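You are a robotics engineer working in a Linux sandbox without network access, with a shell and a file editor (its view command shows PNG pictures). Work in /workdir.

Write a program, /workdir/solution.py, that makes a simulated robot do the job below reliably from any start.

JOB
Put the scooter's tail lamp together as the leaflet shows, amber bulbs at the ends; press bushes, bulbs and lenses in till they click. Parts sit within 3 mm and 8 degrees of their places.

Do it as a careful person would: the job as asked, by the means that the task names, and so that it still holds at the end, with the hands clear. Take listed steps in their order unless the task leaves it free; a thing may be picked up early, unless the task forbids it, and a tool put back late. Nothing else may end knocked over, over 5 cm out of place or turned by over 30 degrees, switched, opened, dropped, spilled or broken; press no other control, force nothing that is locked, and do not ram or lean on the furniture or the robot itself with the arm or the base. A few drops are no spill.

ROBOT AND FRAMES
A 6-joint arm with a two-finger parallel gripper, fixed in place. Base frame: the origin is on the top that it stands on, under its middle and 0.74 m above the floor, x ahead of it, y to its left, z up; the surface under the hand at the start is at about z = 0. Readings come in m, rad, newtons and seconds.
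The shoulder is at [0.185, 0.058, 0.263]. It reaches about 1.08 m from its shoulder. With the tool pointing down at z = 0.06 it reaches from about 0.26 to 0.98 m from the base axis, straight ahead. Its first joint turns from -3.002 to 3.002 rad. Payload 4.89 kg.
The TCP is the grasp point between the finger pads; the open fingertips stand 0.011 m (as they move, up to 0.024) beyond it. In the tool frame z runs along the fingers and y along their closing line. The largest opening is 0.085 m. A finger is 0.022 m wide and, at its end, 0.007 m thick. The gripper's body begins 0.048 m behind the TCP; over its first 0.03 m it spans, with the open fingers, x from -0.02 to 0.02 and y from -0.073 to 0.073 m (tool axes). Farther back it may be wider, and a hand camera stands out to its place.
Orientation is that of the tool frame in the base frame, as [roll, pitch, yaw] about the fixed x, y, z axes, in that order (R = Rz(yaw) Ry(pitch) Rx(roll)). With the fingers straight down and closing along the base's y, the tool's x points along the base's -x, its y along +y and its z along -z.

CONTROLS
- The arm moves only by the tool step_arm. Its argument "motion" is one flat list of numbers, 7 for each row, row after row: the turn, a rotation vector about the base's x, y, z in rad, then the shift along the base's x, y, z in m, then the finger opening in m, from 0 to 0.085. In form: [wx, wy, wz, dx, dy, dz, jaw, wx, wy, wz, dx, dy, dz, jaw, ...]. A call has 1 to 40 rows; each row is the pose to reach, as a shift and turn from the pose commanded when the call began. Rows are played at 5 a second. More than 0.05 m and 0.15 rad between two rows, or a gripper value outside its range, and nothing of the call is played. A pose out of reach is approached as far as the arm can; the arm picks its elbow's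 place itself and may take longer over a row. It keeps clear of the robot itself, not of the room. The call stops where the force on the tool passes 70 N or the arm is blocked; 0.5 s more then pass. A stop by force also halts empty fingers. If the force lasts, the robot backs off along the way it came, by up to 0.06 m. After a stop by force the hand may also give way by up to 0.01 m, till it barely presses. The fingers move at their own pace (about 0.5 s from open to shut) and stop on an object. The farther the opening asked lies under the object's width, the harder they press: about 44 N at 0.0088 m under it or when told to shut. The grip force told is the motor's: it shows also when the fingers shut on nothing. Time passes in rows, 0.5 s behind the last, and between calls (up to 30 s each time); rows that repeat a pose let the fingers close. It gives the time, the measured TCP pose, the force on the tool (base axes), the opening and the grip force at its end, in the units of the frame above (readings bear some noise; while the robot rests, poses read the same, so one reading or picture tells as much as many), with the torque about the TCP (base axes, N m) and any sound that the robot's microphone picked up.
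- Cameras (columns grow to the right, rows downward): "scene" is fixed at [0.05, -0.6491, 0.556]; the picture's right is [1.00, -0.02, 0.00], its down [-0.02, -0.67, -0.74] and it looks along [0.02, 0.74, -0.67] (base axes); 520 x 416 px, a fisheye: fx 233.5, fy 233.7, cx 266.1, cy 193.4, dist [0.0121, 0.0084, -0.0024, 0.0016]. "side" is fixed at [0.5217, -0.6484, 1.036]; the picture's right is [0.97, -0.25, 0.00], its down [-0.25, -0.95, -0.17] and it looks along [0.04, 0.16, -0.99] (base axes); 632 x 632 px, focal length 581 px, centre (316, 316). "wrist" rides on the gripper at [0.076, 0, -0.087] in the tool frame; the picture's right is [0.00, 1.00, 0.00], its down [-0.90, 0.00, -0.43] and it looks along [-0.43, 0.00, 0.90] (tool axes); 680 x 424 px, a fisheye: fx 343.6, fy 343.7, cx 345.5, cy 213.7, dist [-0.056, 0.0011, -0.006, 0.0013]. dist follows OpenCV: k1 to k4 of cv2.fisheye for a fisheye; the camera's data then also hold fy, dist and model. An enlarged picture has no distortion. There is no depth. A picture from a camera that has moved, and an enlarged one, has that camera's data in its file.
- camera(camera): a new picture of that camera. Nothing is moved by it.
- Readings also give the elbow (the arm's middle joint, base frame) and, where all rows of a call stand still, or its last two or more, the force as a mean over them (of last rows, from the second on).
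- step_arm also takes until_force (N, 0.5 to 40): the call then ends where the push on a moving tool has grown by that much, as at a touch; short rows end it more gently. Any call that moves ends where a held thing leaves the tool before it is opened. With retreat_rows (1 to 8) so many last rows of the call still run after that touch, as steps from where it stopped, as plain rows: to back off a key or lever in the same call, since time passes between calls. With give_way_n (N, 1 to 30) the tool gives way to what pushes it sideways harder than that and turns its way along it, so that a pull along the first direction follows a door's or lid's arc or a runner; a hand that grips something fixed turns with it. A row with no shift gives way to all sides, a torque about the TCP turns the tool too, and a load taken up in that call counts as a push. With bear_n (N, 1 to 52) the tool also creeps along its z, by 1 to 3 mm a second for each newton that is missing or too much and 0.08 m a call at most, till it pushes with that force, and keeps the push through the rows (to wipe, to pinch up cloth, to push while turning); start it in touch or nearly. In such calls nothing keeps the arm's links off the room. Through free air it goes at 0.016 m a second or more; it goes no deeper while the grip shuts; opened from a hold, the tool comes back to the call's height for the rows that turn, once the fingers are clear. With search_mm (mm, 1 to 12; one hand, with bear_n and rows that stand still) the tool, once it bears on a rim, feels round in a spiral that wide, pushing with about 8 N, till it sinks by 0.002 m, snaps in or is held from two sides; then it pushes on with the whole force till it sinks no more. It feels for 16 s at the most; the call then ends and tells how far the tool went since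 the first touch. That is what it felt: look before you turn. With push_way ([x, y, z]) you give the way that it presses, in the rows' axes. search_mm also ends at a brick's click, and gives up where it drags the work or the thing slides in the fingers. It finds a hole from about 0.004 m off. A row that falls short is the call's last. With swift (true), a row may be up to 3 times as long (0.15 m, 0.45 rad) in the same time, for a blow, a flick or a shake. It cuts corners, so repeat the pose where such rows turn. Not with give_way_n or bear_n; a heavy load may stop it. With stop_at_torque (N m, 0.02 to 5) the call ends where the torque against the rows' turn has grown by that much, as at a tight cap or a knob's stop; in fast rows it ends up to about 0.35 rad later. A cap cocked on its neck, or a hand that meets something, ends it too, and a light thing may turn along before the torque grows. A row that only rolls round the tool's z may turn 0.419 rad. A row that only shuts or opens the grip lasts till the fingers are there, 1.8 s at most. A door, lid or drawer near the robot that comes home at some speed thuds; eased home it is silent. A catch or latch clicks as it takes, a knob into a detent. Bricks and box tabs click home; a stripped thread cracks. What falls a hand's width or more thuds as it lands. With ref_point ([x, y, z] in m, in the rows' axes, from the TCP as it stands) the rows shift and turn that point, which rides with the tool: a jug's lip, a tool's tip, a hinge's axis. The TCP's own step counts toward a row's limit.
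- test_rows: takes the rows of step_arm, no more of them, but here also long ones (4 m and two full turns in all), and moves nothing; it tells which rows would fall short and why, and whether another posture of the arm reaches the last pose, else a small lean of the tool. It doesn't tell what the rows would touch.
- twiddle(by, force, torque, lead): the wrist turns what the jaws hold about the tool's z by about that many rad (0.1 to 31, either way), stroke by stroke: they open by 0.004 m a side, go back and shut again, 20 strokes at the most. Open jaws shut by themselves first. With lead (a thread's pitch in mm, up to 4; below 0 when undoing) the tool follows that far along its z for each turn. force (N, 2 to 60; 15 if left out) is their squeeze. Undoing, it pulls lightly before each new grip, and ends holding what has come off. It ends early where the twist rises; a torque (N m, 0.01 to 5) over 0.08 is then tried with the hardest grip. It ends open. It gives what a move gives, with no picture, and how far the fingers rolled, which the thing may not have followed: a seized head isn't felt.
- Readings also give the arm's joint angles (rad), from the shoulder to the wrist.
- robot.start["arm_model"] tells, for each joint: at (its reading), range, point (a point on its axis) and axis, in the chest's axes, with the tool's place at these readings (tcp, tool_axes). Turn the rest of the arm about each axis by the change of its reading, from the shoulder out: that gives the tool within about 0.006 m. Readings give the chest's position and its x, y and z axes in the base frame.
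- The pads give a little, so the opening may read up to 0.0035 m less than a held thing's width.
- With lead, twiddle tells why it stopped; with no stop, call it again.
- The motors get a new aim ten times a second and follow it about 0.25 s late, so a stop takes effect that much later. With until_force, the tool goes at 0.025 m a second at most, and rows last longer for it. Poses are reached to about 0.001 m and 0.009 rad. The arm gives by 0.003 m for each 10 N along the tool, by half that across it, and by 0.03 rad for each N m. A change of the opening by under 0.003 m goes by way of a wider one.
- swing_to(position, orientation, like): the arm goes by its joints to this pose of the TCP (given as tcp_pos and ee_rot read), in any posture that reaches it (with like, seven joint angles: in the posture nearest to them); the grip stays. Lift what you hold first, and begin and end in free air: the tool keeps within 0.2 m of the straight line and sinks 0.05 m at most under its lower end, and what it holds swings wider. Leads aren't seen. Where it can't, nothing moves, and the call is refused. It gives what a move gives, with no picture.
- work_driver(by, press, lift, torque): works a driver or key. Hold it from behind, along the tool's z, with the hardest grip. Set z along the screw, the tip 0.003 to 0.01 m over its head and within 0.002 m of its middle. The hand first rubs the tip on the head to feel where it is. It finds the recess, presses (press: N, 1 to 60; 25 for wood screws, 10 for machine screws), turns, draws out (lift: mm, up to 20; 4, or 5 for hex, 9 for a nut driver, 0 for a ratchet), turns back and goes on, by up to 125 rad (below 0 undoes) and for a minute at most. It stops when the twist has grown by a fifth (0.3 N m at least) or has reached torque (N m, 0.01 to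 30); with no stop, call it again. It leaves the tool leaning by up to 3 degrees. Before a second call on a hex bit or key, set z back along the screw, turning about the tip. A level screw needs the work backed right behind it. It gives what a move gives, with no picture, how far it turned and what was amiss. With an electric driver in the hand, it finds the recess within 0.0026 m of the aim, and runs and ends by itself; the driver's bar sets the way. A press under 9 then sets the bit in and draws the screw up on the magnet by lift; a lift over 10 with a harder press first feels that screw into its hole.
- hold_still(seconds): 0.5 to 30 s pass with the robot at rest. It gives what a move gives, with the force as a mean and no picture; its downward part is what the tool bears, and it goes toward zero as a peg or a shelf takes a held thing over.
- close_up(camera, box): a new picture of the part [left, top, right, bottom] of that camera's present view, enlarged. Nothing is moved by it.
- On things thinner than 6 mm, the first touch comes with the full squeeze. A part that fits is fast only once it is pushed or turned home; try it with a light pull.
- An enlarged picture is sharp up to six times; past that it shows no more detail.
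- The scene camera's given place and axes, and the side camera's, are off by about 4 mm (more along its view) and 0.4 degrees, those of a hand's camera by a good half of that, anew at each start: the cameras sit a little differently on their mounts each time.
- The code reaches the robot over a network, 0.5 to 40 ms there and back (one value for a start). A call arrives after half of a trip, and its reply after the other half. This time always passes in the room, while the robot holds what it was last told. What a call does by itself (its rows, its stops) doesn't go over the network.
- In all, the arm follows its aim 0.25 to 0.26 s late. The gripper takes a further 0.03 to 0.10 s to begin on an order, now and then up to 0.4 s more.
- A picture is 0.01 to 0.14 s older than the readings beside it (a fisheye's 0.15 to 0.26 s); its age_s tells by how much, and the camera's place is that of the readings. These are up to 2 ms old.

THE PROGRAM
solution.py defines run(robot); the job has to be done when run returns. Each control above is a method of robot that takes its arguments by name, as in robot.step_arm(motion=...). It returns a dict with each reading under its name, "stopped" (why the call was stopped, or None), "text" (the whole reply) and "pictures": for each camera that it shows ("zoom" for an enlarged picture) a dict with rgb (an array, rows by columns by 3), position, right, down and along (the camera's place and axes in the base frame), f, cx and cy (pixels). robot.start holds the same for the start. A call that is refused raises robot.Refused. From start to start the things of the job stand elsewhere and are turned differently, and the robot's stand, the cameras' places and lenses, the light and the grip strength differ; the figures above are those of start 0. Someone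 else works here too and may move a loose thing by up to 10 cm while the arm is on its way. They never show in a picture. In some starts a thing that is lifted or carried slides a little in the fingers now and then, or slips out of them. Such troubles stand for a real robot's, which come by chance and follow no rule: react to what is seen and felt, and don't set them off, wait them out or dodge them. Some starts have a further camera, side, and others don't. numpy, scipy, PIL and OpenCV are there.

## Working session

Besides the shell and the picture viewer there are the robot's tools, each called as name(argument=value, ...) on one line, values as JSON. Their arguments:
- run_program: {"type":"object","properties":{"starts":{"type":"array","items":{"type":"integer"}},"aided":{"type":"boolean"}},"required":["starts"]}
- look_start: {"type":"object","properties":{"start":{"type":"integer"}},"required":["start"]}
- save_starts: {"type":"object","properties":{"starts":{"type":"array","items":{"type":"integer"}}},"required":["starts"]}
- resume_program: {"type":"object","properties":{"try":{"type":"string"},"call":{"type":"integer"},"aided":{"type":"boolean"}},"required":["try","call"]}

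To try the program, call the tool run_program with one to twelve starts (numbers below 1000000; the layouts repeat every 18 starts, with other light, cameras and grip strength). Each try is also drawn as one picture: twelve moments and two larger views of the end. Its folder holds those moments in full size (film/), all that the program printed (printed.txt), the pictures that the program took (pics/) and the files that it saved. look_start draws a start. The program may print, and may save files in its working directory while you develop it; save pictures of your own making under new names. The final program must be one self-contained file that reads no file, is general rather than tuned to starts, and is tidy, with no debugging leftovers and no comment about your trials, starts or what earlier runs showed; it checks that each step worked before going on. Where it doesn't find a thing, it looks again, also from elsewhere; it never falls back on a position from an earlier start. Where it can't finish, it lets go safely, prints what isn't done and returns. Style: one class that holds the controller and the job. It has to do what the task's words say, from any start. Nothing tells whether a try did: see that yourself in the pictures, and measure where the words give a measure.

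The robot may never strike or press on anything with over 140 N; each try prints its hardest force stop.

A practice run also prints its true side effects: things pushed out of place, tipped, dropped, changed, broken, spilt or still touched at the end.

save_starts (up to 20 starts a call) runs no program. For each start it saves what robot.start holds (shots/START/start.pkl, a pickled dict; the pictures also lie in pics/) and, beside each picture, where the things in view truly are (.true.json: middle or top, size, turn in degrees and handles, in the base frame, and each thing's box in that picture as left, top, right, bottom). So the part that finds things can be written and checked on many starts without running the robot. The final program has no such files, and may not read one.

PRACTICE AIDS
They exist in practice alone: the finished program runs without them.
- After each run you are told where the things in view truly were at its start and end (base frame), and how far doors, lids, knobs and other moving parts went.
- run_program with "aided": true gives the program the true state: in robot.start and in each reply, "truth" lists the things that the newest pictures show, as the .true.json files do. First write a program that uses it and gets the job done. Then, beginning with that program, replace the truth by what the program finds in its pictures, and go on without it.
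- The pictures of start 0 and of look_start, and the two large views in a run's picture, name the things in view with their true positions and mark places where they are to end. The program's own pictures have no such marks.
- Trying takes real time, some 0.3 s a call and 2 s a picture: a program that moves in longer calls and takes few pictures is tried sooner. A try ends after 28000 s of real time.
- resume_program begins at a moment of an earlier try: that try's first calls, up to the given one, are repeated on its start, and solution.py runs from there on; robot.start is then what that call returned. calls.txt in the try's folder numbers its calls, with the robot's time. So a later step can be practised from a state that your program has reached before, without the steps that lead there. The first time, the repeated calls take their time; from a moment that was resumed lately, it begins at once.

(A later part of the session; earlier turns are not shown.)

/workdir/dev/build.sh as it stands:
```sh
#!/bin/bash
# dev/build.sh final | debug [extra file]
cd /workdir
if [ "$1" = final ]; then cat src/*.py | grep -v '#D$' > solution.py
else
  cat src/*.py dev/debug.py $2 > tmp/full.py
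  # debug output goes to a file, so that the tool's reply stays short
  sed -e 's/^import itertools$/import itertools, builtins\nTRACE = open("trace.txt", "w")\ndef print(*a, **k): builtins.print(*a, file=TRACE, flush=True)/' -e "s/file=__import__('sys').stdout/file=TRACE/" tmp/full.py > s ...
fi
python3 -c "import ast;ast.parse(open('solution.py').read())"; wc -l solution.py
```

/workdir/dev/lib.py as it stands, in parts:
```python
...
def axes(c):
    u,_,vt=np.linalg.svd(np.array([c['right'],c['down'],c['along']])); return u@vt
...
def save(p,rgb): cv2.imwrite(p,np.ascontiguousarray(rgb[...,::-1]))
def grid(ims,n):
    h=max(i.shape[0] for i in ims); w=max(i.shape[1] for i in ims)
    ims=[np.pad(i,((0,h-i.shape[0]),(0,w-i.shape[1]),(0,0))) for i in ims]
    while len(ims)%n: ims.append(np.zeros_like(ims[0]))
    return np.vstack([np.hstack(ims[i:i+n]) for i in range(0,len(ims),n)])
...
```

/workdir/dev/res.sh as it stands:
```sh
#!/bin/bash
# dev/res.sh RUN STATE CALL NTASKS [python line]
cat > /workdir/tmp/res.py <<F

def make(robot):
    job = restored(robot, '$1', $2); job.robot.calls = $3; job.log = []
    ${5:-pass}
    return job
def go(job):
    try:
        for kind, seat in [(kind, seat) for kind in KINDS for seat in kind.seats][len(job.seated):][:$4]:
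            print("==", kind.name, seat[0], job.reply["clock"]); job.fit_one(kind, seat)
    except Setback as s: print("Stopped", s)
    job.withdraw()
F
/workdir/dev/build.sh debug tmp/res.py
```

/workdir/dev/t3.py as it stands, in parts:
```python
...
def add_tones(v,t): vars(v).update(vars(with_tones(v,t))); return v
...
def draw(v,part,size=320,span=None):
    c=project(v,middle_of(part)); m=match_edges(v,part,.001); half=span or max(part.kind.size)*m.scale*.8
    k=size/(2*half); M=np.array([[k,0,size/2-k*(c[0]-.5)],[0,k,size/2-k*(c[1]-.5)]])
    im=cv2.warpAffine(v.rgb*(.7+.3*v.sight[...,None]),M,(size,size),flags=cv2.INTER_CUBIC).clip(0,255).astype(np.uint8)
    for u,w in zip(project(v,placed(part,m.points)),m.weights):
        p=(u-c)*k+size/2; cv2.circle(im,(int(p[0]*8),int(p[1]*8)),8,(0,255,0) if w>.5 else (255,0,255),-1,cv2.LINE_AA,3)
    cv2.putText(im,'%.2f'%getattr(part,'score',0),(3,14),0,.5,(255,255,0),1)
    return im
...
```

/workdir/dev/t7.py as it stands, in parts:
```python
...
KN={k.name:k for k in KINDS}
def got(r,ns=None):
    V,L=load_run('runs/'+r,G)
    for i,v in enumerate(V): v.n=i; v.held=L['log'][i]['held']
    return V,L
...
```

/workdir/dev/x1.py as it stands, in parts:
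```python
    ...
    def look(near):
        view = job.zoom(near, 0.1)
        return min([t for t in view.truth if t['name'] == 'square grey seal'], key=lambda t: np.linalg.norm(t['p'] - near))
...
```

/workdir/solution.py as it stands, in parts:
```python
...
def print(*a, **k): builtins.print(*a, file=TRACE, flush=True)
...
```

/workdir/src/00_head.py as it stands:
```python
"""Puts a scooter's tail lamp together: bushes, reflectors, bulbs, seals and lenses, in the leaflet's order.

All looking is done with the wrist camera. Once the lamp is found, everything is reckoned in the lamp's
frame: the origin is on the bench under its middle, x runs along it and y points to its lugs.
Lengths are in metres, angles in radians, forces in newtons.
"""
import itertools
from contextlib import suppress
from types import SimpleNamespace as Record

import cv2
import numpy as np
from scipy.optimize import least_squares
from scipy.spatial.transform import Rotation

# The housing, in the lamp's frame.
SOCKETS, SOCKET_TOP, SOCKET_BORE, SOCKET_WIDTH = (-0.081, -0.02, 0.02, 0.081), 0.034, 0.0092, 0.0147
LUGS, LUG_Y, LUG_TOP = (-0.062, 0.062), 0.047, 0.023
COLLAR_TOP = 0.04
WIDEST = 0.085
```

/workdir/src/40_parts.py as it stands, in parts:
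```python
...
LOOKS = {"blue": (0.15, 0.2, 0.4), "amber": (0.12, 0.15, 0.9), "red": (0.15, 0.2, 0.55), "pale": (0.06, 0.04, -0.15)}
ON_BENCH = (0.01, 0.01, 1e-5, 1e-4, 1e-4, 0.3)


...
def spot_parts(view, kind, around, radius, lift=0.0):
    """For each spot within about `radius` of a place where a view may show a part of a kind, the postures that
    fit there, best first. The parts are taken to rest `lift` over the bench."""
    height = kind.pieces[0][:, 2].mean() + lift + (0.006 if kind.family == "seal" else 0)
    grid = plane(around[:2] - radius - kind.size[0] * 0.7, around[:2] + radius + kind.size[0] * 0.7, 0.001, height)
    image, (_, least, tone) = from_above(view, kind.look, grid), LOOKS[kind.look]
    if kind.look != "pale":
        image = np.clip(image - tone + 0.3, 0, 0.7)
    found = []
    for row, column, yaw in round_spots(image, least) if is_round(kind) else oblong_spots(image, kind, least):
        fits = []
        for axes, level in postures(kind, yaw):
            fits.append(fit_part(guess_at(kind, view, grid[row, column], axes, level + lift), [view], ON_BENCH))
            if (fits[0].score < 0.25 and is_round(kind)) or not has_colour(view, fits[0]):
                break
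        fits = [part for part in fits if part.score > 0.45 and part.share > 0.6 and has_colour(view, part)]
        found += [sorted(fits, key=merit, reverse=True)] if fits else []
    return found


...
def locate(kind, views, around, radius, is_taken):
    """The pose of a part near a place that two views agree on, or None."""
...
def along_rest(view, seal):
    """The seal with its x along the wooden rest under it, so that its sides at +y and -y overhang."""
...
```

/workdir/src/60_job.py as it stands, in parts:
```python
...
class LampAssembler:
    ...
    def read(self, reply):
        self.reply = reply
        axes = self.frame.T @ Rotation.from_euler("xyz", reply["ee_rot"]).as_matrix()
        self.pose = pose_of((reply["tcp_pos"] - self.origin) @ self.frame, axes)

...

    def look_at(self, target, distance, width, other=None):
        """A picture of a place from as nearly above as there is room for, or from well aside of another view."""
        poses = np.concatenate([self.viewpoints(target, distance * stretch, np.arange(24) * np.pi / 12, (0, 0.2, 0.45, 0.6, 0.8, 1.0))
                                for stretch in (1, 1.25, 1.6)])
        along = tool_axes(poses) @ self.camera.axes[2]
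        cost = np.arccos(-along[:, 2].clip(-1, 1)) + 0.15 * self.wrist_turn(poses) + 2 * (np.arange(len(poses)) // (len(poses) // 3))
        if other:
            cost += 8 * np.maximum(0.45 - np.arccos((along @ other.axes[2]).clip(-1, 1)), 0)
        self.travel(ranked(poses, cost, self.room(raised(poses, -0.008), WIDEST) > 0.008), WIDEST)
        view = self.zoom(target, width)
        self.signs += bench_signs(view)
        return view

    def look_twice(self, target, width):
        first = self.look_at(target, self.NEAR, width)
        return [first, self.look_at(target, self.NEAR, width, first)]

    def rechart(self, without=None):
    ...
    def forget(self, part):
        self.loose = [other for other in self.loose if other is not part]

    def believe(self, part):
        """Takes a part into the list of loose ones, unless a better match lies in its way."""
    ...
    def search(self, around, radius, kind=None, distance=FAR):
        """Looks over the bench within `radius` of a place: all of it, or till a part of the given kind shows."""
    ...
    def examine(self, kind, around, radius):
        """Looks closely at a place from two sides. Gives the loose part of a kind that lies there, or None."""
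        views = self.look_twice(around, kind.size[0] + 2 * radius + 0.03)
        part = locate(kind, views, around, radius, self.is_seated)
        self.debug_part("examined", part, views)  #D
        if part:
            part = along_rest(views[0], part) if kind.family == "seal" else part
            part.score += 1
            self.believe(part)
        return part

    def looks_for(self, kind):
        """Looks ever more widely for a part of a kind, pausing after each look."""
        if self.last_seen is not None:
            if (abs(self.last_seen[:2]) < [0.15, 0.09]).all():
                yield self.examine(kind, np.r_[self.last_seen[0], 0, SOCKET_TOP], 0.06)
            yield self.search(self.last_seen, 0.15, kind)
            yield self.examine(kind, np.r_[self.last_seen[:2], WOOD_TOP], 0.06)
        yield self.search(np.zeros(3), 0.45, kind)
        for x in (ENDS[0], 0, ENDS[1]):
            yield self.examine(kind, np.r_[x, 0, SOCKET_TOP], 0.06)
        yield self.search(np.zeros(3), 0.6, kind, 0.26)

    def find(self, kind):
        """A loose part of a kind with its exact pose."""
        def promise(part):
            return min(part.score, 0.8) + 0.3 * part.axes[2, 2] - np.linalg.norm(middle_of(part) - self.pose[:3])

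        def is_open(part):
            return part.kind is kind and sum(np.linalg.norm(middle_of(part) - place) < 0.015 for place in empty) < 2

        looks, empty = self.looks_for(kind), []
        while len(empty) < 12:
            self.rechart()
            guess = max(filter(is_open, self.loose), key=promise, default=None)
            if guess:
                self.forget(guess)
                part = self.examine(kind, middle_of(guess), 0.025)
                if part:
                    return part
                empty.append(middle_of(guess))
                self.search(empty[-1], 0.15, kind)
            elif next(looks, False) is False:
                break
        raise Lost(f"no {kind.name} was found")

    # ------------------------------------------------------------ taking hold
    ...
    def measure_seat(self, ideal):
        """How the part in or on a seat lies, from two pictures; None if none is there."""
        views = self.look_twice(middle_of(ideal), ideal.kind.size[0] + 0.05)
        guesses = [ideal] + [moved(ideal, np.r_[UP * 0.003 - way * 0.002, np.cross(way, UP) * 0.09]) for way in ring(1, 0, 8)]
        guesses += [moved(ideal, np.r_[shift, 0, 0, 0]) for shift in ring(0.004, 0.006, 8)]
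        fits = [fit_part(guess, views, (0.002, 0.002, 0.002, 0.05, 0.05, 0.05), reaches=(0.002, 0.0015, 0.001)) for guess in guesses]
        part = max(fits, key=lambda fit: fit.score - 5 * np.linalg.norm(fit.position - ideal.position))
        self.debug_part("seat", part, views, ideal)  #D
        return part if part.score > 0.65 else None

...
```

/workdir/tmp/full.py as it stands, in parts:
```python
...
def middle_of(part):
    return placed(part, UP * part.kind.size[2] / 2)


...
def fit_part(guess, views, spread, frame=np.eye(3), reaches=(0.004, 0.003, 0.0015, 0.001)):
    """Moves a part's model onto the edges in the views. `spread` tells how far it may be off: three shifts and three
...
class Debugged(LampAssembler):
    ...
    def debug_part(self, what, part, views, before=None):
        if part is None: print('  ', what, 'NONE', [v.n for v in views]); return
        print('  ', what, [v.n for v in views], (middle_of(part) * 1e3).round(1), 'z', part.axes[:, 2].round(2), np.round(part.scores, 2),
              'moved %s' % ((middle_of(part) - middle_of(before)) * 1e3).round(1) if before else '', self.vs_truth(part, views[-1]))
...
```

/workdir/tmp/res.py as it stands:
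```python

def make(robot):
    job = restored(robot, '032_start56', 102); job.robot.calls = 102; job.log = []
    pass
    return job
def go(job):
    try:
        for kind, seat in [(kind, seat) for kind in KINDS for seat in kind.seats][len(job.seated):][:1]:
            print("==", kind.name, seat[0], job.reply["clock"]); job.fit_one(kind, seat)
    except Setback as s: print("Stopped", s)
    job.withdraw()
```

```bash
cd /workdir; sed -n '/call 574/,$p' runs/036_start77/trace.txt | cut -c1-170 | head -50; cat dev/t7.py; ls runs | tr '\n' ' '
```

```text
   (call 574)
   examined [107, 108] [-254.8   67.3   10.9] z [0. 0. 1.] [1.   0.97]  
  grasp [-0.255  0.067  0.026  0.301  0.     0.   ] 0.072 0.0064 0.03
   pregrasp [109] [-255.1   67.2   10.9] z [0. 0. 1.] [0.98] moved [-0.2 -0.   0. ] 
  grip [ 0.2 -0.   0.7] 0.0593 14.0 held [ 0.2  0.2 15.5]
   inhand 110 | 0.78 [ 0. -0.  0.] [-0.  0.  0.] | 0.88 [ 1.3 -0.1 -0.4] [-0.1 -1.3  0.1] 
  lowered to [-1.1 -0.2  6.2] [0.1, 0.6, 0.4]
  search 2 from [-1.1 -0.2  6.2] to [-0.8 -0.7  1.8] 6 [0.3, -1.4, 1.3] 0.0593 stopped in row 8: it sank and 
   seat [111, 112] [80.2 -0.1 37.6] z [-0.07  0.02  1.  ] [0.96 0.64] moved [-0.8 -0.1  2.1] 
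   examined NONE [113, 114]
   examined [118, 119] [80.6 -0.4 35.2] z [ 0.01 -0.01  1.  ] [0.9  0.88]  
   examined NONE [120, 121]
   examined NONE [141, 142]
   examined NONE [143, 144]
   examined NONE [145, 146]
Stopped: no square seal was found. Not in place: square seal, long seal, amber lens, amber lens, red lens
CPU 104 s, 434 moves, 163 pictures ['347216', '272512']
import sys; sys.path.insert(0,'dev')
from t3 import *
KN={k.name:k for k in KINDS}
def got(r,ns=None):
    V,L=load_run('runs/'+r,G)
    for i,v in enumerate(V): v.n=i; v.held=L['log'][i]['held']
    return V,L
def held_views(r,fam):
    V,L=got(r)
    return [add_tones(v,L['tint']) for v in V if v.held and KN[v.held[0]].family in fam]
def expected(v):
    k=KN[v.held[0]]; return Record(kind=k,position=v.tcp+v.tool@v.held[1],axes=v.tool@v.held[2])
def true_of(v,part):
    ts=[t for t in v.truth if NAMES.get(t['name']) is part.kind]
    return min(ts,key=lambda t:np.linalg.norm(t['p']-middle_of(part)))
if __name__=='__main__':
  I=[]
  for r in ('016_start12','016_start10','015_start19','016_start6','015_start18','016_start5'):
    for v in held_views(r,('seal',)):
        e=expected(v); t=true_of(v,e); T=v.tool
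        fits=[]
        for roll in (0,.08,-.08):
            g=moved(e,np.r_[T@[0,0,-abs(roll)*.03],T@[roll,0,0]])
            fits.append(fit_part(g,[v],(0.003,0.0005,0.003,0.08,0.1,0.01),T))
        f=max(fits,key=lambda f:f.score)
        print(r,v.n,'true',(t['p']-middle_of(e))@T*1e3,t['tilt'],t['foot_top_z'],'fit',(middle_of(f)-middle_of(e))@T*1e3,np.degrees(turn_between(e.axes,f.axes)@T),np.array([f.score for f in fits]))
        if t['tilt']>=4 or len(I)<1: I.append(draw(v,f,400))
  save('tmp/a.png',grid(I[:6],3))
002_start1 003_start0 013_start23 013_start45 014_start18 014_start20 014_start22 014_start24 015_start18 015_start19 015_start3 016_start10 016_start12 016_start17 016_start5 016_start6 016_start7 017_start12 018_start12 019_start12 020_start10 020_start11 020_start12 020_start16 020_start17 020_start6 021_start10 021_start12 021_start17 021_start2 021_start4 021_start8 022_start1 022_start13 022_start14 022_start15 022_start5 022_start9 023_start4 024_start0 024_start15 024_start3 024_start7 025_start0 025_start15 025_start3 025_start5 026_start3 027_start33 027_start35 027_start39 027_start41 027_start42 027_start43 027_start47 027_start52 028_start27 028_start28 028_start30 028_start31 028_start32 028_start36 028_start37 028_start38 028_start40 028_start44 029_start13 030_start28 031_start31 032_start54 032_start55 032_start56 032_start57 032_start58 032_start59 032_start60 032_start61 032_start62 032_start63 032_start64 032_start65 033_start56 034_start56 035_start56 036_start66 036_start67 036_start68 036_start69 036_start70 036_start71 036_start72 036_start73 036_start77 
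```

```bash
cd /workdir; for d in runs/02[78]_* runs/03[26]_*; do [ -f $d/trace.txt ] && awk -v d=${d##*/} '/^==/{k=$2" "$3} /^ *seat/{print d, k, $0}' $d/trace.txt; done | cut -c1-170 > tmp/seats.txt; wc -l tmp/seats.txt; grep NONE tmp/seats.txt; python3 - <<'E'
import re,collections,numpy as np
D=collections.defaultdict(list)
for l in open('/workdir/tmp/seats.txt'):
    if 'NONE' in l: continue
    k=' '.join(l.split()[1:3]); b=re.findall(r'\[([^\]]*)\]',l)
    sc=[float(x) for x in b[3].split()]; mv=[float(x) for x in b[4].split()]; z=[float(x) for x in b[2].split()]
    D[k].append(sc+mv+z[:2])
np.set_printoptions(suppress=True,precision=2,linewidth=150)
for k,v in D.items():
    v=np.array(v); print(k,len(v)); print(np.percentile(v,[0,5,50,95,100],axis=0))
E
```

```text
205 tmp/seats.txt
square reflector 65
[[ 0.99  0.99 -0.7  -0.9  -0.2   0.   -0.01]
 [ 0.99  0.99 -0.5  -0.7  -0.18  0.    0.  ]
 [ 1.    1.   -0.1  -0.1   0.1   0.    0.  ]
 [ 1.    1.    0.4   0.5   0.4   0.01  0.  ]
 [ 1.    1.    0.6   0.7   0.5   0.01  0.  ]]
long reflector 33
[[ 0.52  0.57 -0.9  -0.5  -0.1   0.    0.  ]
 [ 0.99  0.99 -0.64 -0.44 -0.1   0.   -0.  ]
 [ 1.    1.   -0.3  -0.1   0.2   0.    0.  ]
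 [ 1.    1.    0.2   0.3   0.44  0.    0.  ]
 [ 1.    1.    4.2   0.5   7.5   0.01  0.  ]]
square seal 73
[[ 0.94  0.64 -2.   -3.2   0.2  -0.1  -0.08]
 [ 0.97  0.82 -0.8  -0.7   0.36 -0.02  0.  ]
 [ 0.99  0.95 -0.3   0.    0.7   0.01  0.  ]
 [ 0.99  0.99  1.36  0.8   3.7   0.09  0.01]
 [ 1.    0.99  2.5   1.    5.6   0.13  0.02]]
long seal 34
[[ 0.89  0.93 -2.3  -0.3   0.4  -0.05  0.  ]
 [ 0.92  0.96 -0.91 -0.23  0.5   0.    0.  ]
 [ 0.97  0.98 -0.1   0.1   0.7   0.01  0.  ]
 [ 0.99  0.99  1.11  0.53  3.37  0.07  0.01]
 [ 0.99  0.99  1.8   0.6   3.5   0.08  0.01]]
```

```bash
cd /workdir; grep 'long reflector' tmp/seats.txt | grep '0.52'; awk '{print}' tmp/seats.txt | grep seal | python3 -c "
import sys,re
for l in sys.stdin:
    b=re.findall(r'\[([^\]]*)\]',l); sc=[float(x) for x in b[3].split()]
    if min(sc)<0.88: print(l.strip())
"; cat dev/t3.py | head -40; cat > dev/t29.py <<'E'
import sys; sys.path.insert(0,'dev')
from t7 import *
V,L=got('036_start77'); k=KN['square seal']; ideal=Record(kind=k,position=np.array([.081,0,.034]),axes=np.eye(3)); I=[]
for ns in ((111,112),):
    vs=[add_tones(V[n],L['tint']) for n in ns]
    p=fit_part(ideal,vs,(0.002, 0.002, 0.002, 0.05, 0.05, 0.05), reaches=(0.002, 0.0015, 0.001))
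    print(ns,middle_of(p)*1e3,p.axes[:,2],np.array(p.scores),p.score)
    I+=[draw(v,p,560) for v in vs]
save('tmp/a.png',grid(I,2))
E
OMP_NUM_THREADS=1 python3 dev/t29.py
```

```text
028_start37 long reflector    seat [63, 64] [ 4.2  0.5 39.5] z [ 0.01 -0.    1.  ] [0.52 0.57] moved [4.2 0.5 7.5] 
027_start35 square seal    seat [103, 104] [80.6  0.8 36. ] z [ 0. -0.  1.] [0.98 0.79] moved [-0.4  0.8  0.5]
027_start41 square seal    seat [115, 116] [80.4  0.6 37.3] z [-0.01 -0.03  1.  ] [0.94 0.81] moved [-0.6  0.6  1.8]
027_start42 square seal    seat [83, 84] [80.9  0.8 35.8] z [ 0.01 -0.    1.  ] [0.99 0.86] moved [-0.1  0.8  0.3]
027_start47 square seal    seat [105, 106] [81.1 -0.4 36.1] z [ 0.01 -0.    1.  ] [0.99 0.87] moved [ 0.1 -0.4  0.6]
028_start27 square seal    seat [92, 93] [81.   0.1 36. ] z [-0.  0.  1.] [0.99 0.83] moved [-0.   0.1  0.5]
036_start70 square seal    seat [81, 82] [-80.2  -0.4  38.9] z [ 0.1  -0.    0.99] [1.   0.79] moved [ 0.8 -0.4  3.4]
036_start71 square seal    seat [97, 98] [80.7  0.2 36.1] z [0.02 0.   1.  ] [0.99 0.87] moved [-0.3  0.2  0.6]
036_start77 square seal    seat [111, 112] [80.2 -0.1 37.6] z [-0.07  0.02  1.  ] [0.96 0.64] moved [-0.8 -0.1  2.1]
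import sys,time; sys.path.insert(0,'dev')
from data import *
G=source('00_head.py','10_geometry.py','15_kinds.py','20_camera.py','30_lamp.py','40_parts.py'); globals().update(G)
def add_tones(v,t): vars(v).update(vars(with_tones(v,t))); return v
np.set_printoptions(precision=2,suppress=True,linewidth=200)
NAMES=dict(zip(["blue mounting bush","square reflector","long reflector","amber flasher bulb","clear stop bulb","square grey seal","long grey seal","amber lens","red lens"],KINDS))
def draw(v,part,size=320,span=None):
    c=project(v,middle_of(part)); m=match_edges(v,part,.001); half=span or max(part.kind.size)*m.scale*.8
    k=size/(2*half); M=np.array([[k,0,size/2-k*(c[0]-.5)],[0,k,size/2-k*(c[1]-.5)]])
    im=cv2.warpAffine(v.rgb*(.7+.3*v.sight[...,None]),M,(size,size),flags=cv2.INTER_CUBIC).clip(0,255).astype(np.uint8)
    for u,w in zip(project(v,placed(part,m.points)),m.weights):
        p=(u-c)*k+size/2; cv2.circle(im,(int(p[0]*8),int(p[1]*8)),8,(0,255,0) if w>.5 else (255,0,255),-1,cv2.LINE_AA,3)
    cv2.putText(im,'%.2f'%getattr(part,'score',0),(3,14),0,.5,(255,255,0),1)
    return im
def prepared(r):
    V,L=load_run(r,G); tint=bench_tint([v for v in V if v.tag=='scan'][-1],np.zeros(3))
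    for v in V: add_tones(v,tint)
    return V,L
if __name__=='__main__':
  E={}; I={}
  for r in sorted(glob.glob('runs/01[3-5]_*')):
    V,L=prepared(r); ee=[]
    for v in V:
        if not v.tag.startswith('near'): continue
        k=NAMES[v.tag[5:]]; ts=[t for t in v.truth if t['name']==v.tag[5:] and t['tilt']<5]
        if not ts: continue
        t=min(ts,key=lambda t:np.linalg.norm(project(v,t['p'])-340))
        if np.linalg.norm(project(v,t['p'])-340)>150: continue
        z={'seal':.009}.get(k.family,0.007 if t['p'][2]>.02 else 0)-L['middle'][2]
        g=Record(kind=k,position=np.r_[t['p'][:2]+np.random.randn(2)*.0015,z],axes=about_z(t['a']+np.random.randn()*.04))
        p=fit_part(g,[v],[.01,.01,1e-5,1e-4,1e-4,.2 if not is_round(k) else 1e-4])
        q=fit_part(p,[v],[.01,.01,.01,1e-4,1e-4,.2 if not is_round(k) else 1e-4],reaches=(.001,.001))
        m=match_edges(v,p,.001); gp=edge_gaps(m,p)
        d=p.position-t['p']; h=unit(v.axes[2]*[1,1,0]) if v.axes[2,2]>-.97 else np.zeros(3)
        E.setdefault(k.name,[]).append([d[0]*1e3,d[1]*1e3,d@h*1e3,0 if is_round(k) else np.degrees(wrap(np.arctan2(p.axes[1,0],p.axes[0,0])-t['a'])),p.score,np.median(gp),(q.position[2]-z)*1e3])
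        I.setdefault(k.family,[]).append((v.axes[2,2],draw(v,p))); ee.append(d[:2]*1e3)
    print(r,np.mean(ee,0),np.std(ee,0))
  for k in E: print('%-18s'%k,np.mean(E[k],0),np.std(E[k],0),np.min(E[k],0)[4].round(2))
  A=[]
  for k in I: s=[i for _,i in sorted(I[k],key=lambda a:-a[0])]; A+=s[:3]+s[-1:]
(111, 112) [80.2  -0.21 36.59] [-0.    0.02  1.  ] [0.99 0.61] 0.6036935435404825
```

View /workdir/tmp/a.png

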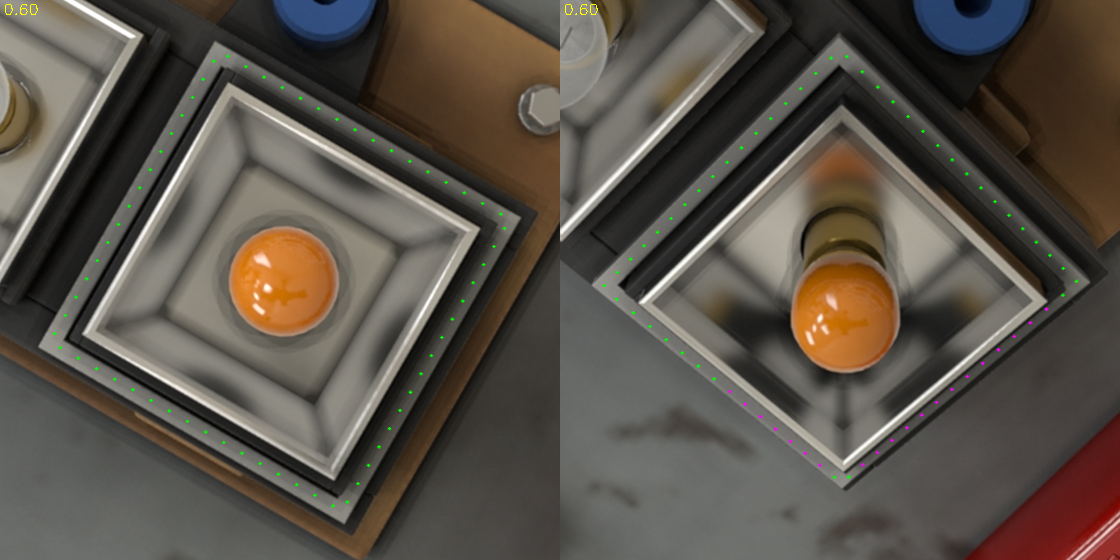

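```bash
cd /workdir; python3 - <<'E'
p='src/60_job.py'; s=open(p).read()
def rep(a,b):
    global s
    assert s.count(a)==1,(s.count(a),a)
    s=s.replace(a,b)
rep('''    def look_at(self, target, distance, width, other=None):
        """A picture of a place from as nearly above as there is room for, or from well aside of another view."""''',
'''    def look_at(self, target, distance, width, others=()):
        """A picture of a place from as nearly above as there is room for, and from well aside of other views."""''')
rep('''        if other:
            cost += 8''','''        for other in others:
            cost += 8''')
rep('''    def look_twice(self, target, width):
        first = self.look_at(target, self.NEAR, width)
        return [first, self.look_at(target, self.NEAR, width, first)]
''','''    def pairs_of_views(self, target, width):
        """A close picture of a place from above, paired in turn with pictures from different sides."""
        views = [self.look_at(target, self.NEAR, width)]
        for _ in range(3):
            views.append(self.look_at(target, self.NEAR, width, views))
            yield [views[0], views[-1]]
''')
rep('''        """Looks closely at a place from two sides. Gives the loose part of a kind that lies there, or None."""
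        views = self.look_twice(around, kind.size[0] + 2 * radius + 0.03)
        part = locate(kind, views, around, radius, self.is_seated)
        self.debug_part("examined", part, views)  #D
        if part:
            part = along_rest(views[0], part) if kind.family == "seal" else part
            part.score += 1
            self.believe(part)
        return part
''','''        """Looks closely at a place from several sides. Gives the loose part of a kind that lies there, or None."""
        for views in self.pairs_of_views(around, kind.size[0] + 2 * radius + 0.03):
            part = locate(kind, views, around, radius, self.is_seated)
            self.debug_part("examined", part, views)  #D
            if part:
                part = along_rest(views[0], part) if kind.family == "seal" else part
                part.score += 1
                self.believe(part)
                return part
        return None
''')
rep('''        """Looks ever more widely for a part of a kind, pausing after each look."""''',
'''        """Looks ever more widely for a part of a kind. Pauses after each look, with the part if that measured it."""''')
rep('''            if guess:
                self.forget(guess)
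                part = self.examine(kind, middle_of(guess), 0.025)
                if part:
                    return part
                empty.append(middle_of(guess))
                self.search(empty[-1], 0.15, kind)
            elif next(looks, False) is False:
                break
''','''            self.forget(guess)
            part = self.examine(kind, middle_of(guess), 0.025) if guess else next(looks, False)
            if part:
                return part
            if part is False:
                break
            if guess:
                empty.append(middle_of(guess))
                self.search(empty[-1], 0.15, kind)
''')
rep('''        """How the part in or on a seat lies, from two pictures; None if none is there."""
        views = self.look_twice(middle_of(ideal), ideal.kind.size[0] + 0.05)
''','''        """How the part in or on a seat lies; None if none is seen there."""
''')
rep('''        fits = [fit_part(guess, views, (0.002, 0.002, 0.002, 0.05, 0.05, 0.05), reaches=(0.002, 0.0015, 0.001)) for guess in guesses]
        part = max(fits, key=lambda fit: fit.score - 5 * np.linalg.norm(fit.position - ideal.position))
        self.debug_part("seat", part, views, ideal)  #D
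''','''        fits = []
        for views in self.pairs_of_views(middle_of(ideal), ideal.kind.size[0] + 0.05):
            fits += [fit_part(guess, views, ON_SEAT, reaches=(0.002, 0.0015, 0.001)) for guess in guesses]
            part = max(fits, key=lambda fit: fit.score - 5 * np.linalg.norm(fit.position - ideal.position))
            self.debug_part("seat", part, views, ideal)  #D
            if part.score > 0.83:
                break
''')
open(p,'w').write(s)
p='src/40_parts.py'; s=open(p).read()
rep('''ON_BENCH = (0.01, 0.01, 1e-5, 1e-4, 1e-4, 0.3)
''','''# How far a part may be from a guess: three shifts and three turns.
ON_BENCH, ON_SEAT = (0.01, 0.01, 1e-5, 1e-4, 1e-4, 0.3), (0.002, 0.002, 0.002, 0.05, 0.05, 0.05)
''')
open(p,'w').write(s)
E
grep -n look_twice -r src dev | head; dev/res.sh 036_start77 574 574 5; grep -n "574\b" runs/036_start77/calls.txt | head -3
```

```text
1607 solution.py
523:523 574.6 s step_arm
574:574 629.8 s close_up
```

resume_program(try="036_start77", call=574)

```text
start 77: the program ran to its end; ended at 910 s after 249 calls; force stops 0; side effects: none; picture: runs/037_start77/film.png
truly, at the start (base frame, m): square reflector middle [0.509, -0.384, 0.012], turned 32.0 degrees; square grey seal middle [0.623, -0.105, 0.011], turned -28.0 degrees; long reflector middle [0.576, -0.256, 0.012], turned 35.0 degrees; long grey seal middle [0.825, -0.246, 0.011], turned -45.0 degrees; square reflector middle [0.418, -0.421, 0.012], turned -112.0 degrees; square grey seal middle [0.697, -0.15, 0.011], turned -47.0 degrees; amber lens middle [0.59, -0.485, 0.014], turned -131.0 degrees; amber flasher bulb middle [0.67, -0.383, 0.023], turned -59.0 degrees; red lens middle [0.878, -0.478, 0.014], turned -129.0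 degrees; clear stop bulb middle [0.654, -0.536, 0.017], turned -71.0 degrees; clear stop bulb middle [0.596, -0.321, 0.017], turned -11.0 degrees; amber lens middle [0.846, -0.667, 0.014], turned 109.0 degrees; amber flasher bulb middle [0.696, -0.426, 0.023], turned -59.0 degrees; blue mounting bush middle [0.855, -0.426, 0.009], turned 44.0 degrees; blue mounting bush middle [0.93, -0.331, 0.009], turned 18.0 degrees; bulb holder block middle [0.683, -0.405, 0.009], turned -59.0 degrees
truly, at the end (base frame, m): square reflector middle [0.698, -0.276, 0.032], turned 46.0 degrees; square grey seal middle [0.813, -0.391, 0.036], turned -45.0 degrees; long reflector middle [0.755, -0.334, 0.032], turned 135.0 degrees; long grey seal middle [0.756, -0.334, 0.035], turned -45.0 degrees; square reflector middle [0.812, -0.391, 0.032], turned -45.0 degrees; square grey seal middle [0.698, -0.276, 0.036], turned -45.0 degrees; amber lens middle [0.698, -0.276, 0.051], turned -135.0 degrees; amber flasher bulb middle [0.698, -0.276, 0.04], turned -44.0 degrees; red lens middle [0.755, -0.333, 0.051], turned 135.0 degrees; clear stop bulb middle [0.741, -0.319, 0.04], turned -87.0 degrees; clear stop bulb middle [0.769, -0.348, 0.04], turned 4.0 degrees; amber lens middle [0.813, -0.391, 0.051], turned 135.0 degrees; amber flasher bulb middle [0.813, -0.391, 0.04], turned -44.0 degrees; blue mounting bush middle [0.832, -0.344, 0.024], turned -15.0 degrees; blue mounting bush middle [0.745, -0.256, 0.024], turned -26.0 degrees; bulb holder block middle [0.683, -0.405, 0.009], turned -59.0 degrees
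```

```bash
cd /workdir; cut -c1-170 runs/037_start77/trace.txt | head -30; awk 'length > 125 {print FILENAME": "FNR": "length}' src/*.py | wc -l;  cat src/*.py | grep -v '#D$' | awk 'length > 120' | wc -l
```

```text
== square seal 0.081 629.8
   (call 574)
   examined [0, 1] [-254.8   67.2   10.8] z [0. 0. 1.] [1.   0.97]  
  grasp [-0.255  0.067  0.026  0.301  0.     0.   ] 0.072 0.0063 0.03
   pregrasp [2] [-254.7   67.3   10.8] z [0. 0. 1.] [0.98] moved [ 0.   0.2 -0. ] 
  grip [ 0.7 -0.2  0.7] 0.0593 13.7 held [ 0.6  0.4 15.5]
   inhand 3 | 0.71 [0.4 0.1 0. ] [-0.  0.  0.] | 0.83 [ 1.7  0.1 -0.4] [-0.2 -1.1  0.3] 
  lowered to [-0.9  0.2  6.3] [0.0, 0.6, 0.2]
  search 2 from [-0.9  0.2  6.3] to [0.9 0.8 1.9] 6 [-0.2, 0.2, 0.8] 0.0593 stopped in row 8: it sank and 
   seat [4, 5] [81.5  0.7 36.6] z [-0.02  0.    1.  ] [0.99 0.94] moved [0.5 0.7 1.1] 
== long seal 0 668.0
   (call 609)
   examined [6, 7] [-12.6 111.3  10.3] z [ 0.01 -0.    1.  ] [0.98 0.97]  
  grasp [-0.013  0.111  0.025 -0.001  0.     0.   ] 0.067 0.0058 0.54
   pregrasp [8] [-12.4 111.1  10.3] z [ 0.01 -0.    1.  ] [0.94] moved [ 0.2 -0.2  0. ] 
  grip [ 0.4 -0.1  0. ] 0.0593 13.4 held [ 0.4  0.2 14.9]
   inhand 9 | 0.85 [ 0.4 -0.1 -0. ] [0. 0. 0.] | 0.91 [ 1.   0.  -0.5] [0.  1.5 0.2] 
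  lowered to [-0.1 -0.   2.6] [-0.4, -1.4, -0.2]
   seat [10, 11] [ 0.2  0.3 36.3] z [0.01 0.   1.  ] [0.96 0.99] moved [0.2 0.3 0.8] 
== amber lens -0.081 703.4
   (call 646)
   examined [12, 13] [  -9.8 -224.7   13.6] z [0. 0. 1.] [0.99 0.97]  
  grasp [-0.01  -0.222  0.029  4.776  0.2    0.   ] 0.071 0.008 0.53
   pregrasp [14] [  -9.7 -224.3   13.6] z [0. 0. 1.] [0.92] moved [ 0.1  0.4 -0. ] 
  grip [-0.4 -0.5  1.4] 0.058 23.0 held [ 1.2  0.4 17.3]
   inhand 15 | 0.78 [ 0.3 -0.2  0. ] [ 0.  0. -0.] | 0.92 [ 0.5 -0.4 -0.4] [-0.1  1.6 -0.1] 
  set down at [-0.039 -0.177  0.031  4.712  0.197  0.   ]
  touched [-0.1  0.6 -0.1] [0.2, 0.5, 0.2]
   examined [16, 17] [ -38.7 -178.7   13.7] z [ 0. -0.  1.] [0.98 0.9 ]  
  grasp [-0.039 -0.179  0.03  -0.001  0.     0.   ] 0.071 0.0102 0.05
34
50
```

```bash
cd /workdir; for f in src/*.py; do awk -v f=$f '!/#D$/ && length > 120 {print f":"FNR": "$0}' $f; done
```

```text
src/15_kinds.py:81:     return Record(**{**vars(part), "position": middle + change[:3] + spin @ (part.position - middle), "axes": spin @ part.axes})
src/15_kinds.py:102:     askew[2] = 0 if is_round(part.kind) else wrap(askew[2], np.pi / 2 if part.kind.size[0] == part.kind.size[1] else np.pi)
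src/15_kinds.py:142:         if drop <= (0.006 if tilt or held.kind.family == "seal" else 0.0005) and abs(wrap(pose[3])) < 1 and abs(pose[4]) < 1:
src/20_camera.py:56:         kernel = np.r_[np.full(flank, -0.5 / flank), np.full(2 * half + 1, 1 / (2 * half + 1)), np.full(flank, -0.5 / flank)]
src/30_lamp.py:26:     floor = np.array([[x, y, SOCKET_TOP] for x in (-0.097, -0.065, -0.035, 0, 0.035, 0.065, 0.097) for y in (-0.016, 0.016)])
src/30_lamp.py:91:             return np.concatenate([((pixels(view, x, points) - spots) * normals).sum(1) for view, spots, normals in edges])
src/40_parts.py:19:     """The view with an image for each look, the bench near zero in them, and the mask of what the hand leaves in sight."""
src/40_parts.py:68:         return Record(view=view, points=points[:0], normals=normals[:0], spots=pixels[:0], weights=np.zeros(0), scale=scale, share=0.0)
src/40_parts.py:72:     return Record(view=view, points=points[shown], normals=normals[shown], spots=spots, weights=weights, scale=scale, share=shown.mean())
src/40_parts.py:154:     """The ways a part may rest on the bench or in its holder, as (axes, height of its lowest point); upright comes first."""
src/40_parts.py:158:     return ways + [(about_z(angle) @ about_y(tilt), 0.0) for tilt in LYING.get(kind.family, ()) for angle in np.arange(8) * np.pi / 4]
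src/40_parts.py:209:             fits = [(fit_part(guess, views, (0.005, 0.005, 0.005, tilt, tilt, 0.2)), middle_of(guess)[2]) for guess in guesses]
src/50_bench.py:30: HOUSING = np.maximum.reduce([block_of(corners(0.244, 0.102, 0.006) + [0, 0.011, 0]), block_of(corners(0.23, 0.066, 0.034)),
src/50_bench.py:40:     wood = (warm > 0.35) & (sample(view.tones["amber"], pixels, 0.0) < 0.9) & (sample(view.tones["red"], pixels, 0.0) < 0.4)
src/50_bench.py:53:     wood = shaped((nearly == 0) & (wood > 0.4 * shown), cv2.MORPH_CLOSE, 0.007) & ~shaped(HOUSING > 0, cv2.MORPH_DILATE, 0.008)
src/50_bench.py:67:     return Record(heights=heights.astype(np.float32), wood=wood, bench=inside & ~leaflets, unseen=shown == 0, in_front=behind < 0.06)
src/50_bench.py:82:         gaps = np.minimum(gaps, np.where(aside > 0, np.hypot(aside, np.maximum(z - level, 0)), np.maximum(z - level, -0.02)))
src/60_job.py:47:         """For tool poses: whether the arm reaches them with some to spare, its first and last joint, and where its wrist begins."""
src/60_job.py:143:                 if self.posture(poses, 0).reached.all() and self.room(raised(poses, -0.007), opening, self.held, 0).min() > needed:
src/60_job.py:202:         view = self.view_of(self.robot.close_up(camera="wrist", box=np.r_[middle - half, middle + half].tolist()), "zoom")
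src/60_job.py:215:         poses = np.concatenate([self.viewpoints(target, distance * stretch, np.arange(24) * np.pi / 12, (0, 0.2, 0.45, 0.6, 0.8, 1.0))
src/60_job.py:218:         cost = np.arccos(-along[:, 2].clip(-1, 1)) + 0.15 * self.wrist_turn(poses) + 2 * (np.arange(len(poses)) // (len(poses) // 3))
src/60_job.py:239:             heights = np.where(self.bench.wood, np.minimum(heights, 0.013 if without.kind.family == "bush" else 1), heights)
src/60_job.py:240:         self.layers = distance_layers(np.maximum.reduce([heights] + [block_of(body_of(part)) for part in parts if part is not without]))
src/60_job.py:266:                 for place, _ in glance(np.r_[foot + 0.42 * way + 0.36 * UP, heading, distance - 0.62, 0], foot + distance * way):
src/60_job.py:314:         return any(np.linalg.norm((middle_of(part) - middle_of(other))[:2]) < 0.012 for other in self.seated if other.kind is part.kind)
src/60_job.py:334:                 if on_bench and not is_over_lamp(middle) and part.score > (0.78 if kind.line else 0.5) and not self.is_seated(part):
src/60_job.py:348:             worth = np.where(open_cells, left * (1 - 0.7 * np.linalg.norm((GRID - self.pose[:3])[..., :2], axis=-1)), -1)
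src/60_job.py:433:         cost = 0.1 * self.wrist_turn(poses) + abs(lean) + 20 * abs(roll) + 150 * abs(offset) + 200 * (handling.depth - depth)
src/60_job.py:441:             found += [Record(pose=poses[i], opening=width + spare, gap=gaps[i], cost=cost[i] + extra + 350 * max(0.006 - gaps[i], 0))
src/60_job.py:446:         """A grasp from which the part can be put in, or failing that, one for setting it down where it is easier to take."""
src/60_job.py:465:         if self.held and self.reply["opening"] < self.held.kind.size[1] - min(HANDLING[self.held.kind.family].squeeze - 0.0012, 0.004):
src/60_job.py:503:         self.held = Record(kind=kind, position=pinched * [1, 0, 1] - z * HANDLING[kind.family].height, axes=np.stack([np.cross(y, z), y, z], -1))
src/60_job.py:515:         slides = [moved(expected, np.r_[tool @ [x, 0, z], 0, 0, 0]) for x in (0, -0.006, 0.006) for z in (0, 0.006, 0.012)]
src/60_job.py:539:         upright = [np.column_stack([spots + [0, 0, 0.04], np.tile([heading, 0, 0], (len(spots), 1))]) for heading in (0, np.pi / 2)]
src/60_job.py:542:         spots = spots[np.argsort(np.linalg.norm(spots - self.pose[:3], axis=1) + 0.5 * np.linalg.norm(spots, axis=1))][:150]
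src/60_job.py:548:                 leaning = np.column_stack([poses[:, :2], np.full(len(poses), 0.05), poses[:, 3], np.tile([lean, 0], (len(poses), 1))])
src/60_job.py:550:         cost = np.linalg.norm((poses - self.pose)[:, :2], axis=1) + 0.5 * np.linalg.norm(poses[:, :2], axis=1) + 0.03 * self.wrist_turn(poses)
src/60_job.py:572:         return ranked(shifts, 0.1 * np.linalg.norm(shifts, axis=1) - worth, (gaps > np.minimum(gaps[0] - 0.001, 0.004)).all((0, 2)))
src/60_job.py:580:         slants = itertools.product(np.arange(48) * np.pi / 24, (0, 0.25, 0.4, 0.5, 0.6, 0.7, 0.8), (0, 0.25, -0.25, 0.5, -0.5, 0.7, -0.7))
src/60_job.py:583:         lowest_corners = np.column_stack([-np.sign(axes[:, 2, :2].round(3)) * [0.011, 0.0075], np.full(len(over), fingertip(0))])
src/60_job.py:585:         over = ranked(over, over[:, 4] + 1.5 * abs(over[:, 5]) + 0.05 * self.wrist_turn(over), self.room(raised(over, 0.006), 0) > 0.003)[:300]
src/60_job.py:590:                                        + [self.room(low + np.r_[shift * share, 0, 0, 0], 0) for share in (0, 0.5, 1)]) > 0.003
src/60_job.py:611:         """Lowers the held part into its seat, feeling round for it where it bears on the rim. Tells whether it went in."""
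src/60_job.py:636:         """Brings the held part into its seat, the fingers closing where there is room for them, and lets it go there."""
src/60_job.py:642:         self.travel(raised(ranked(poses, 0.1 * self.wrist_turn(poses) - 300 * np.minimum(gaps, 0.002), gaps > -1), hover))
src/60_job.py:659:         guesses = [ideal] + [moved(ideal, np.r_[UP * 0.003 - way * 0.002, np.cross(way, UP) * 0.09]) for way in ring(1, 0, 8)]
src/60_job.py:673:         poses = np.array([[*top, heading, 0, 0] for heading in np.arange(0, 2 * np.pi, np.pi if opening else np.pi / 2)])
src/60_job.py:717:             if self.clicks < self.clicks_due() and part.kind.family == ideal.kind.family and HANDLING[part.kind.family].clicks:
src/60_job.py:730:                 elif self.last_seen is not None and np.linalg.norm((self.last_seen - seat)[:2]) < 0.01 and self.confirm(ideal):
```

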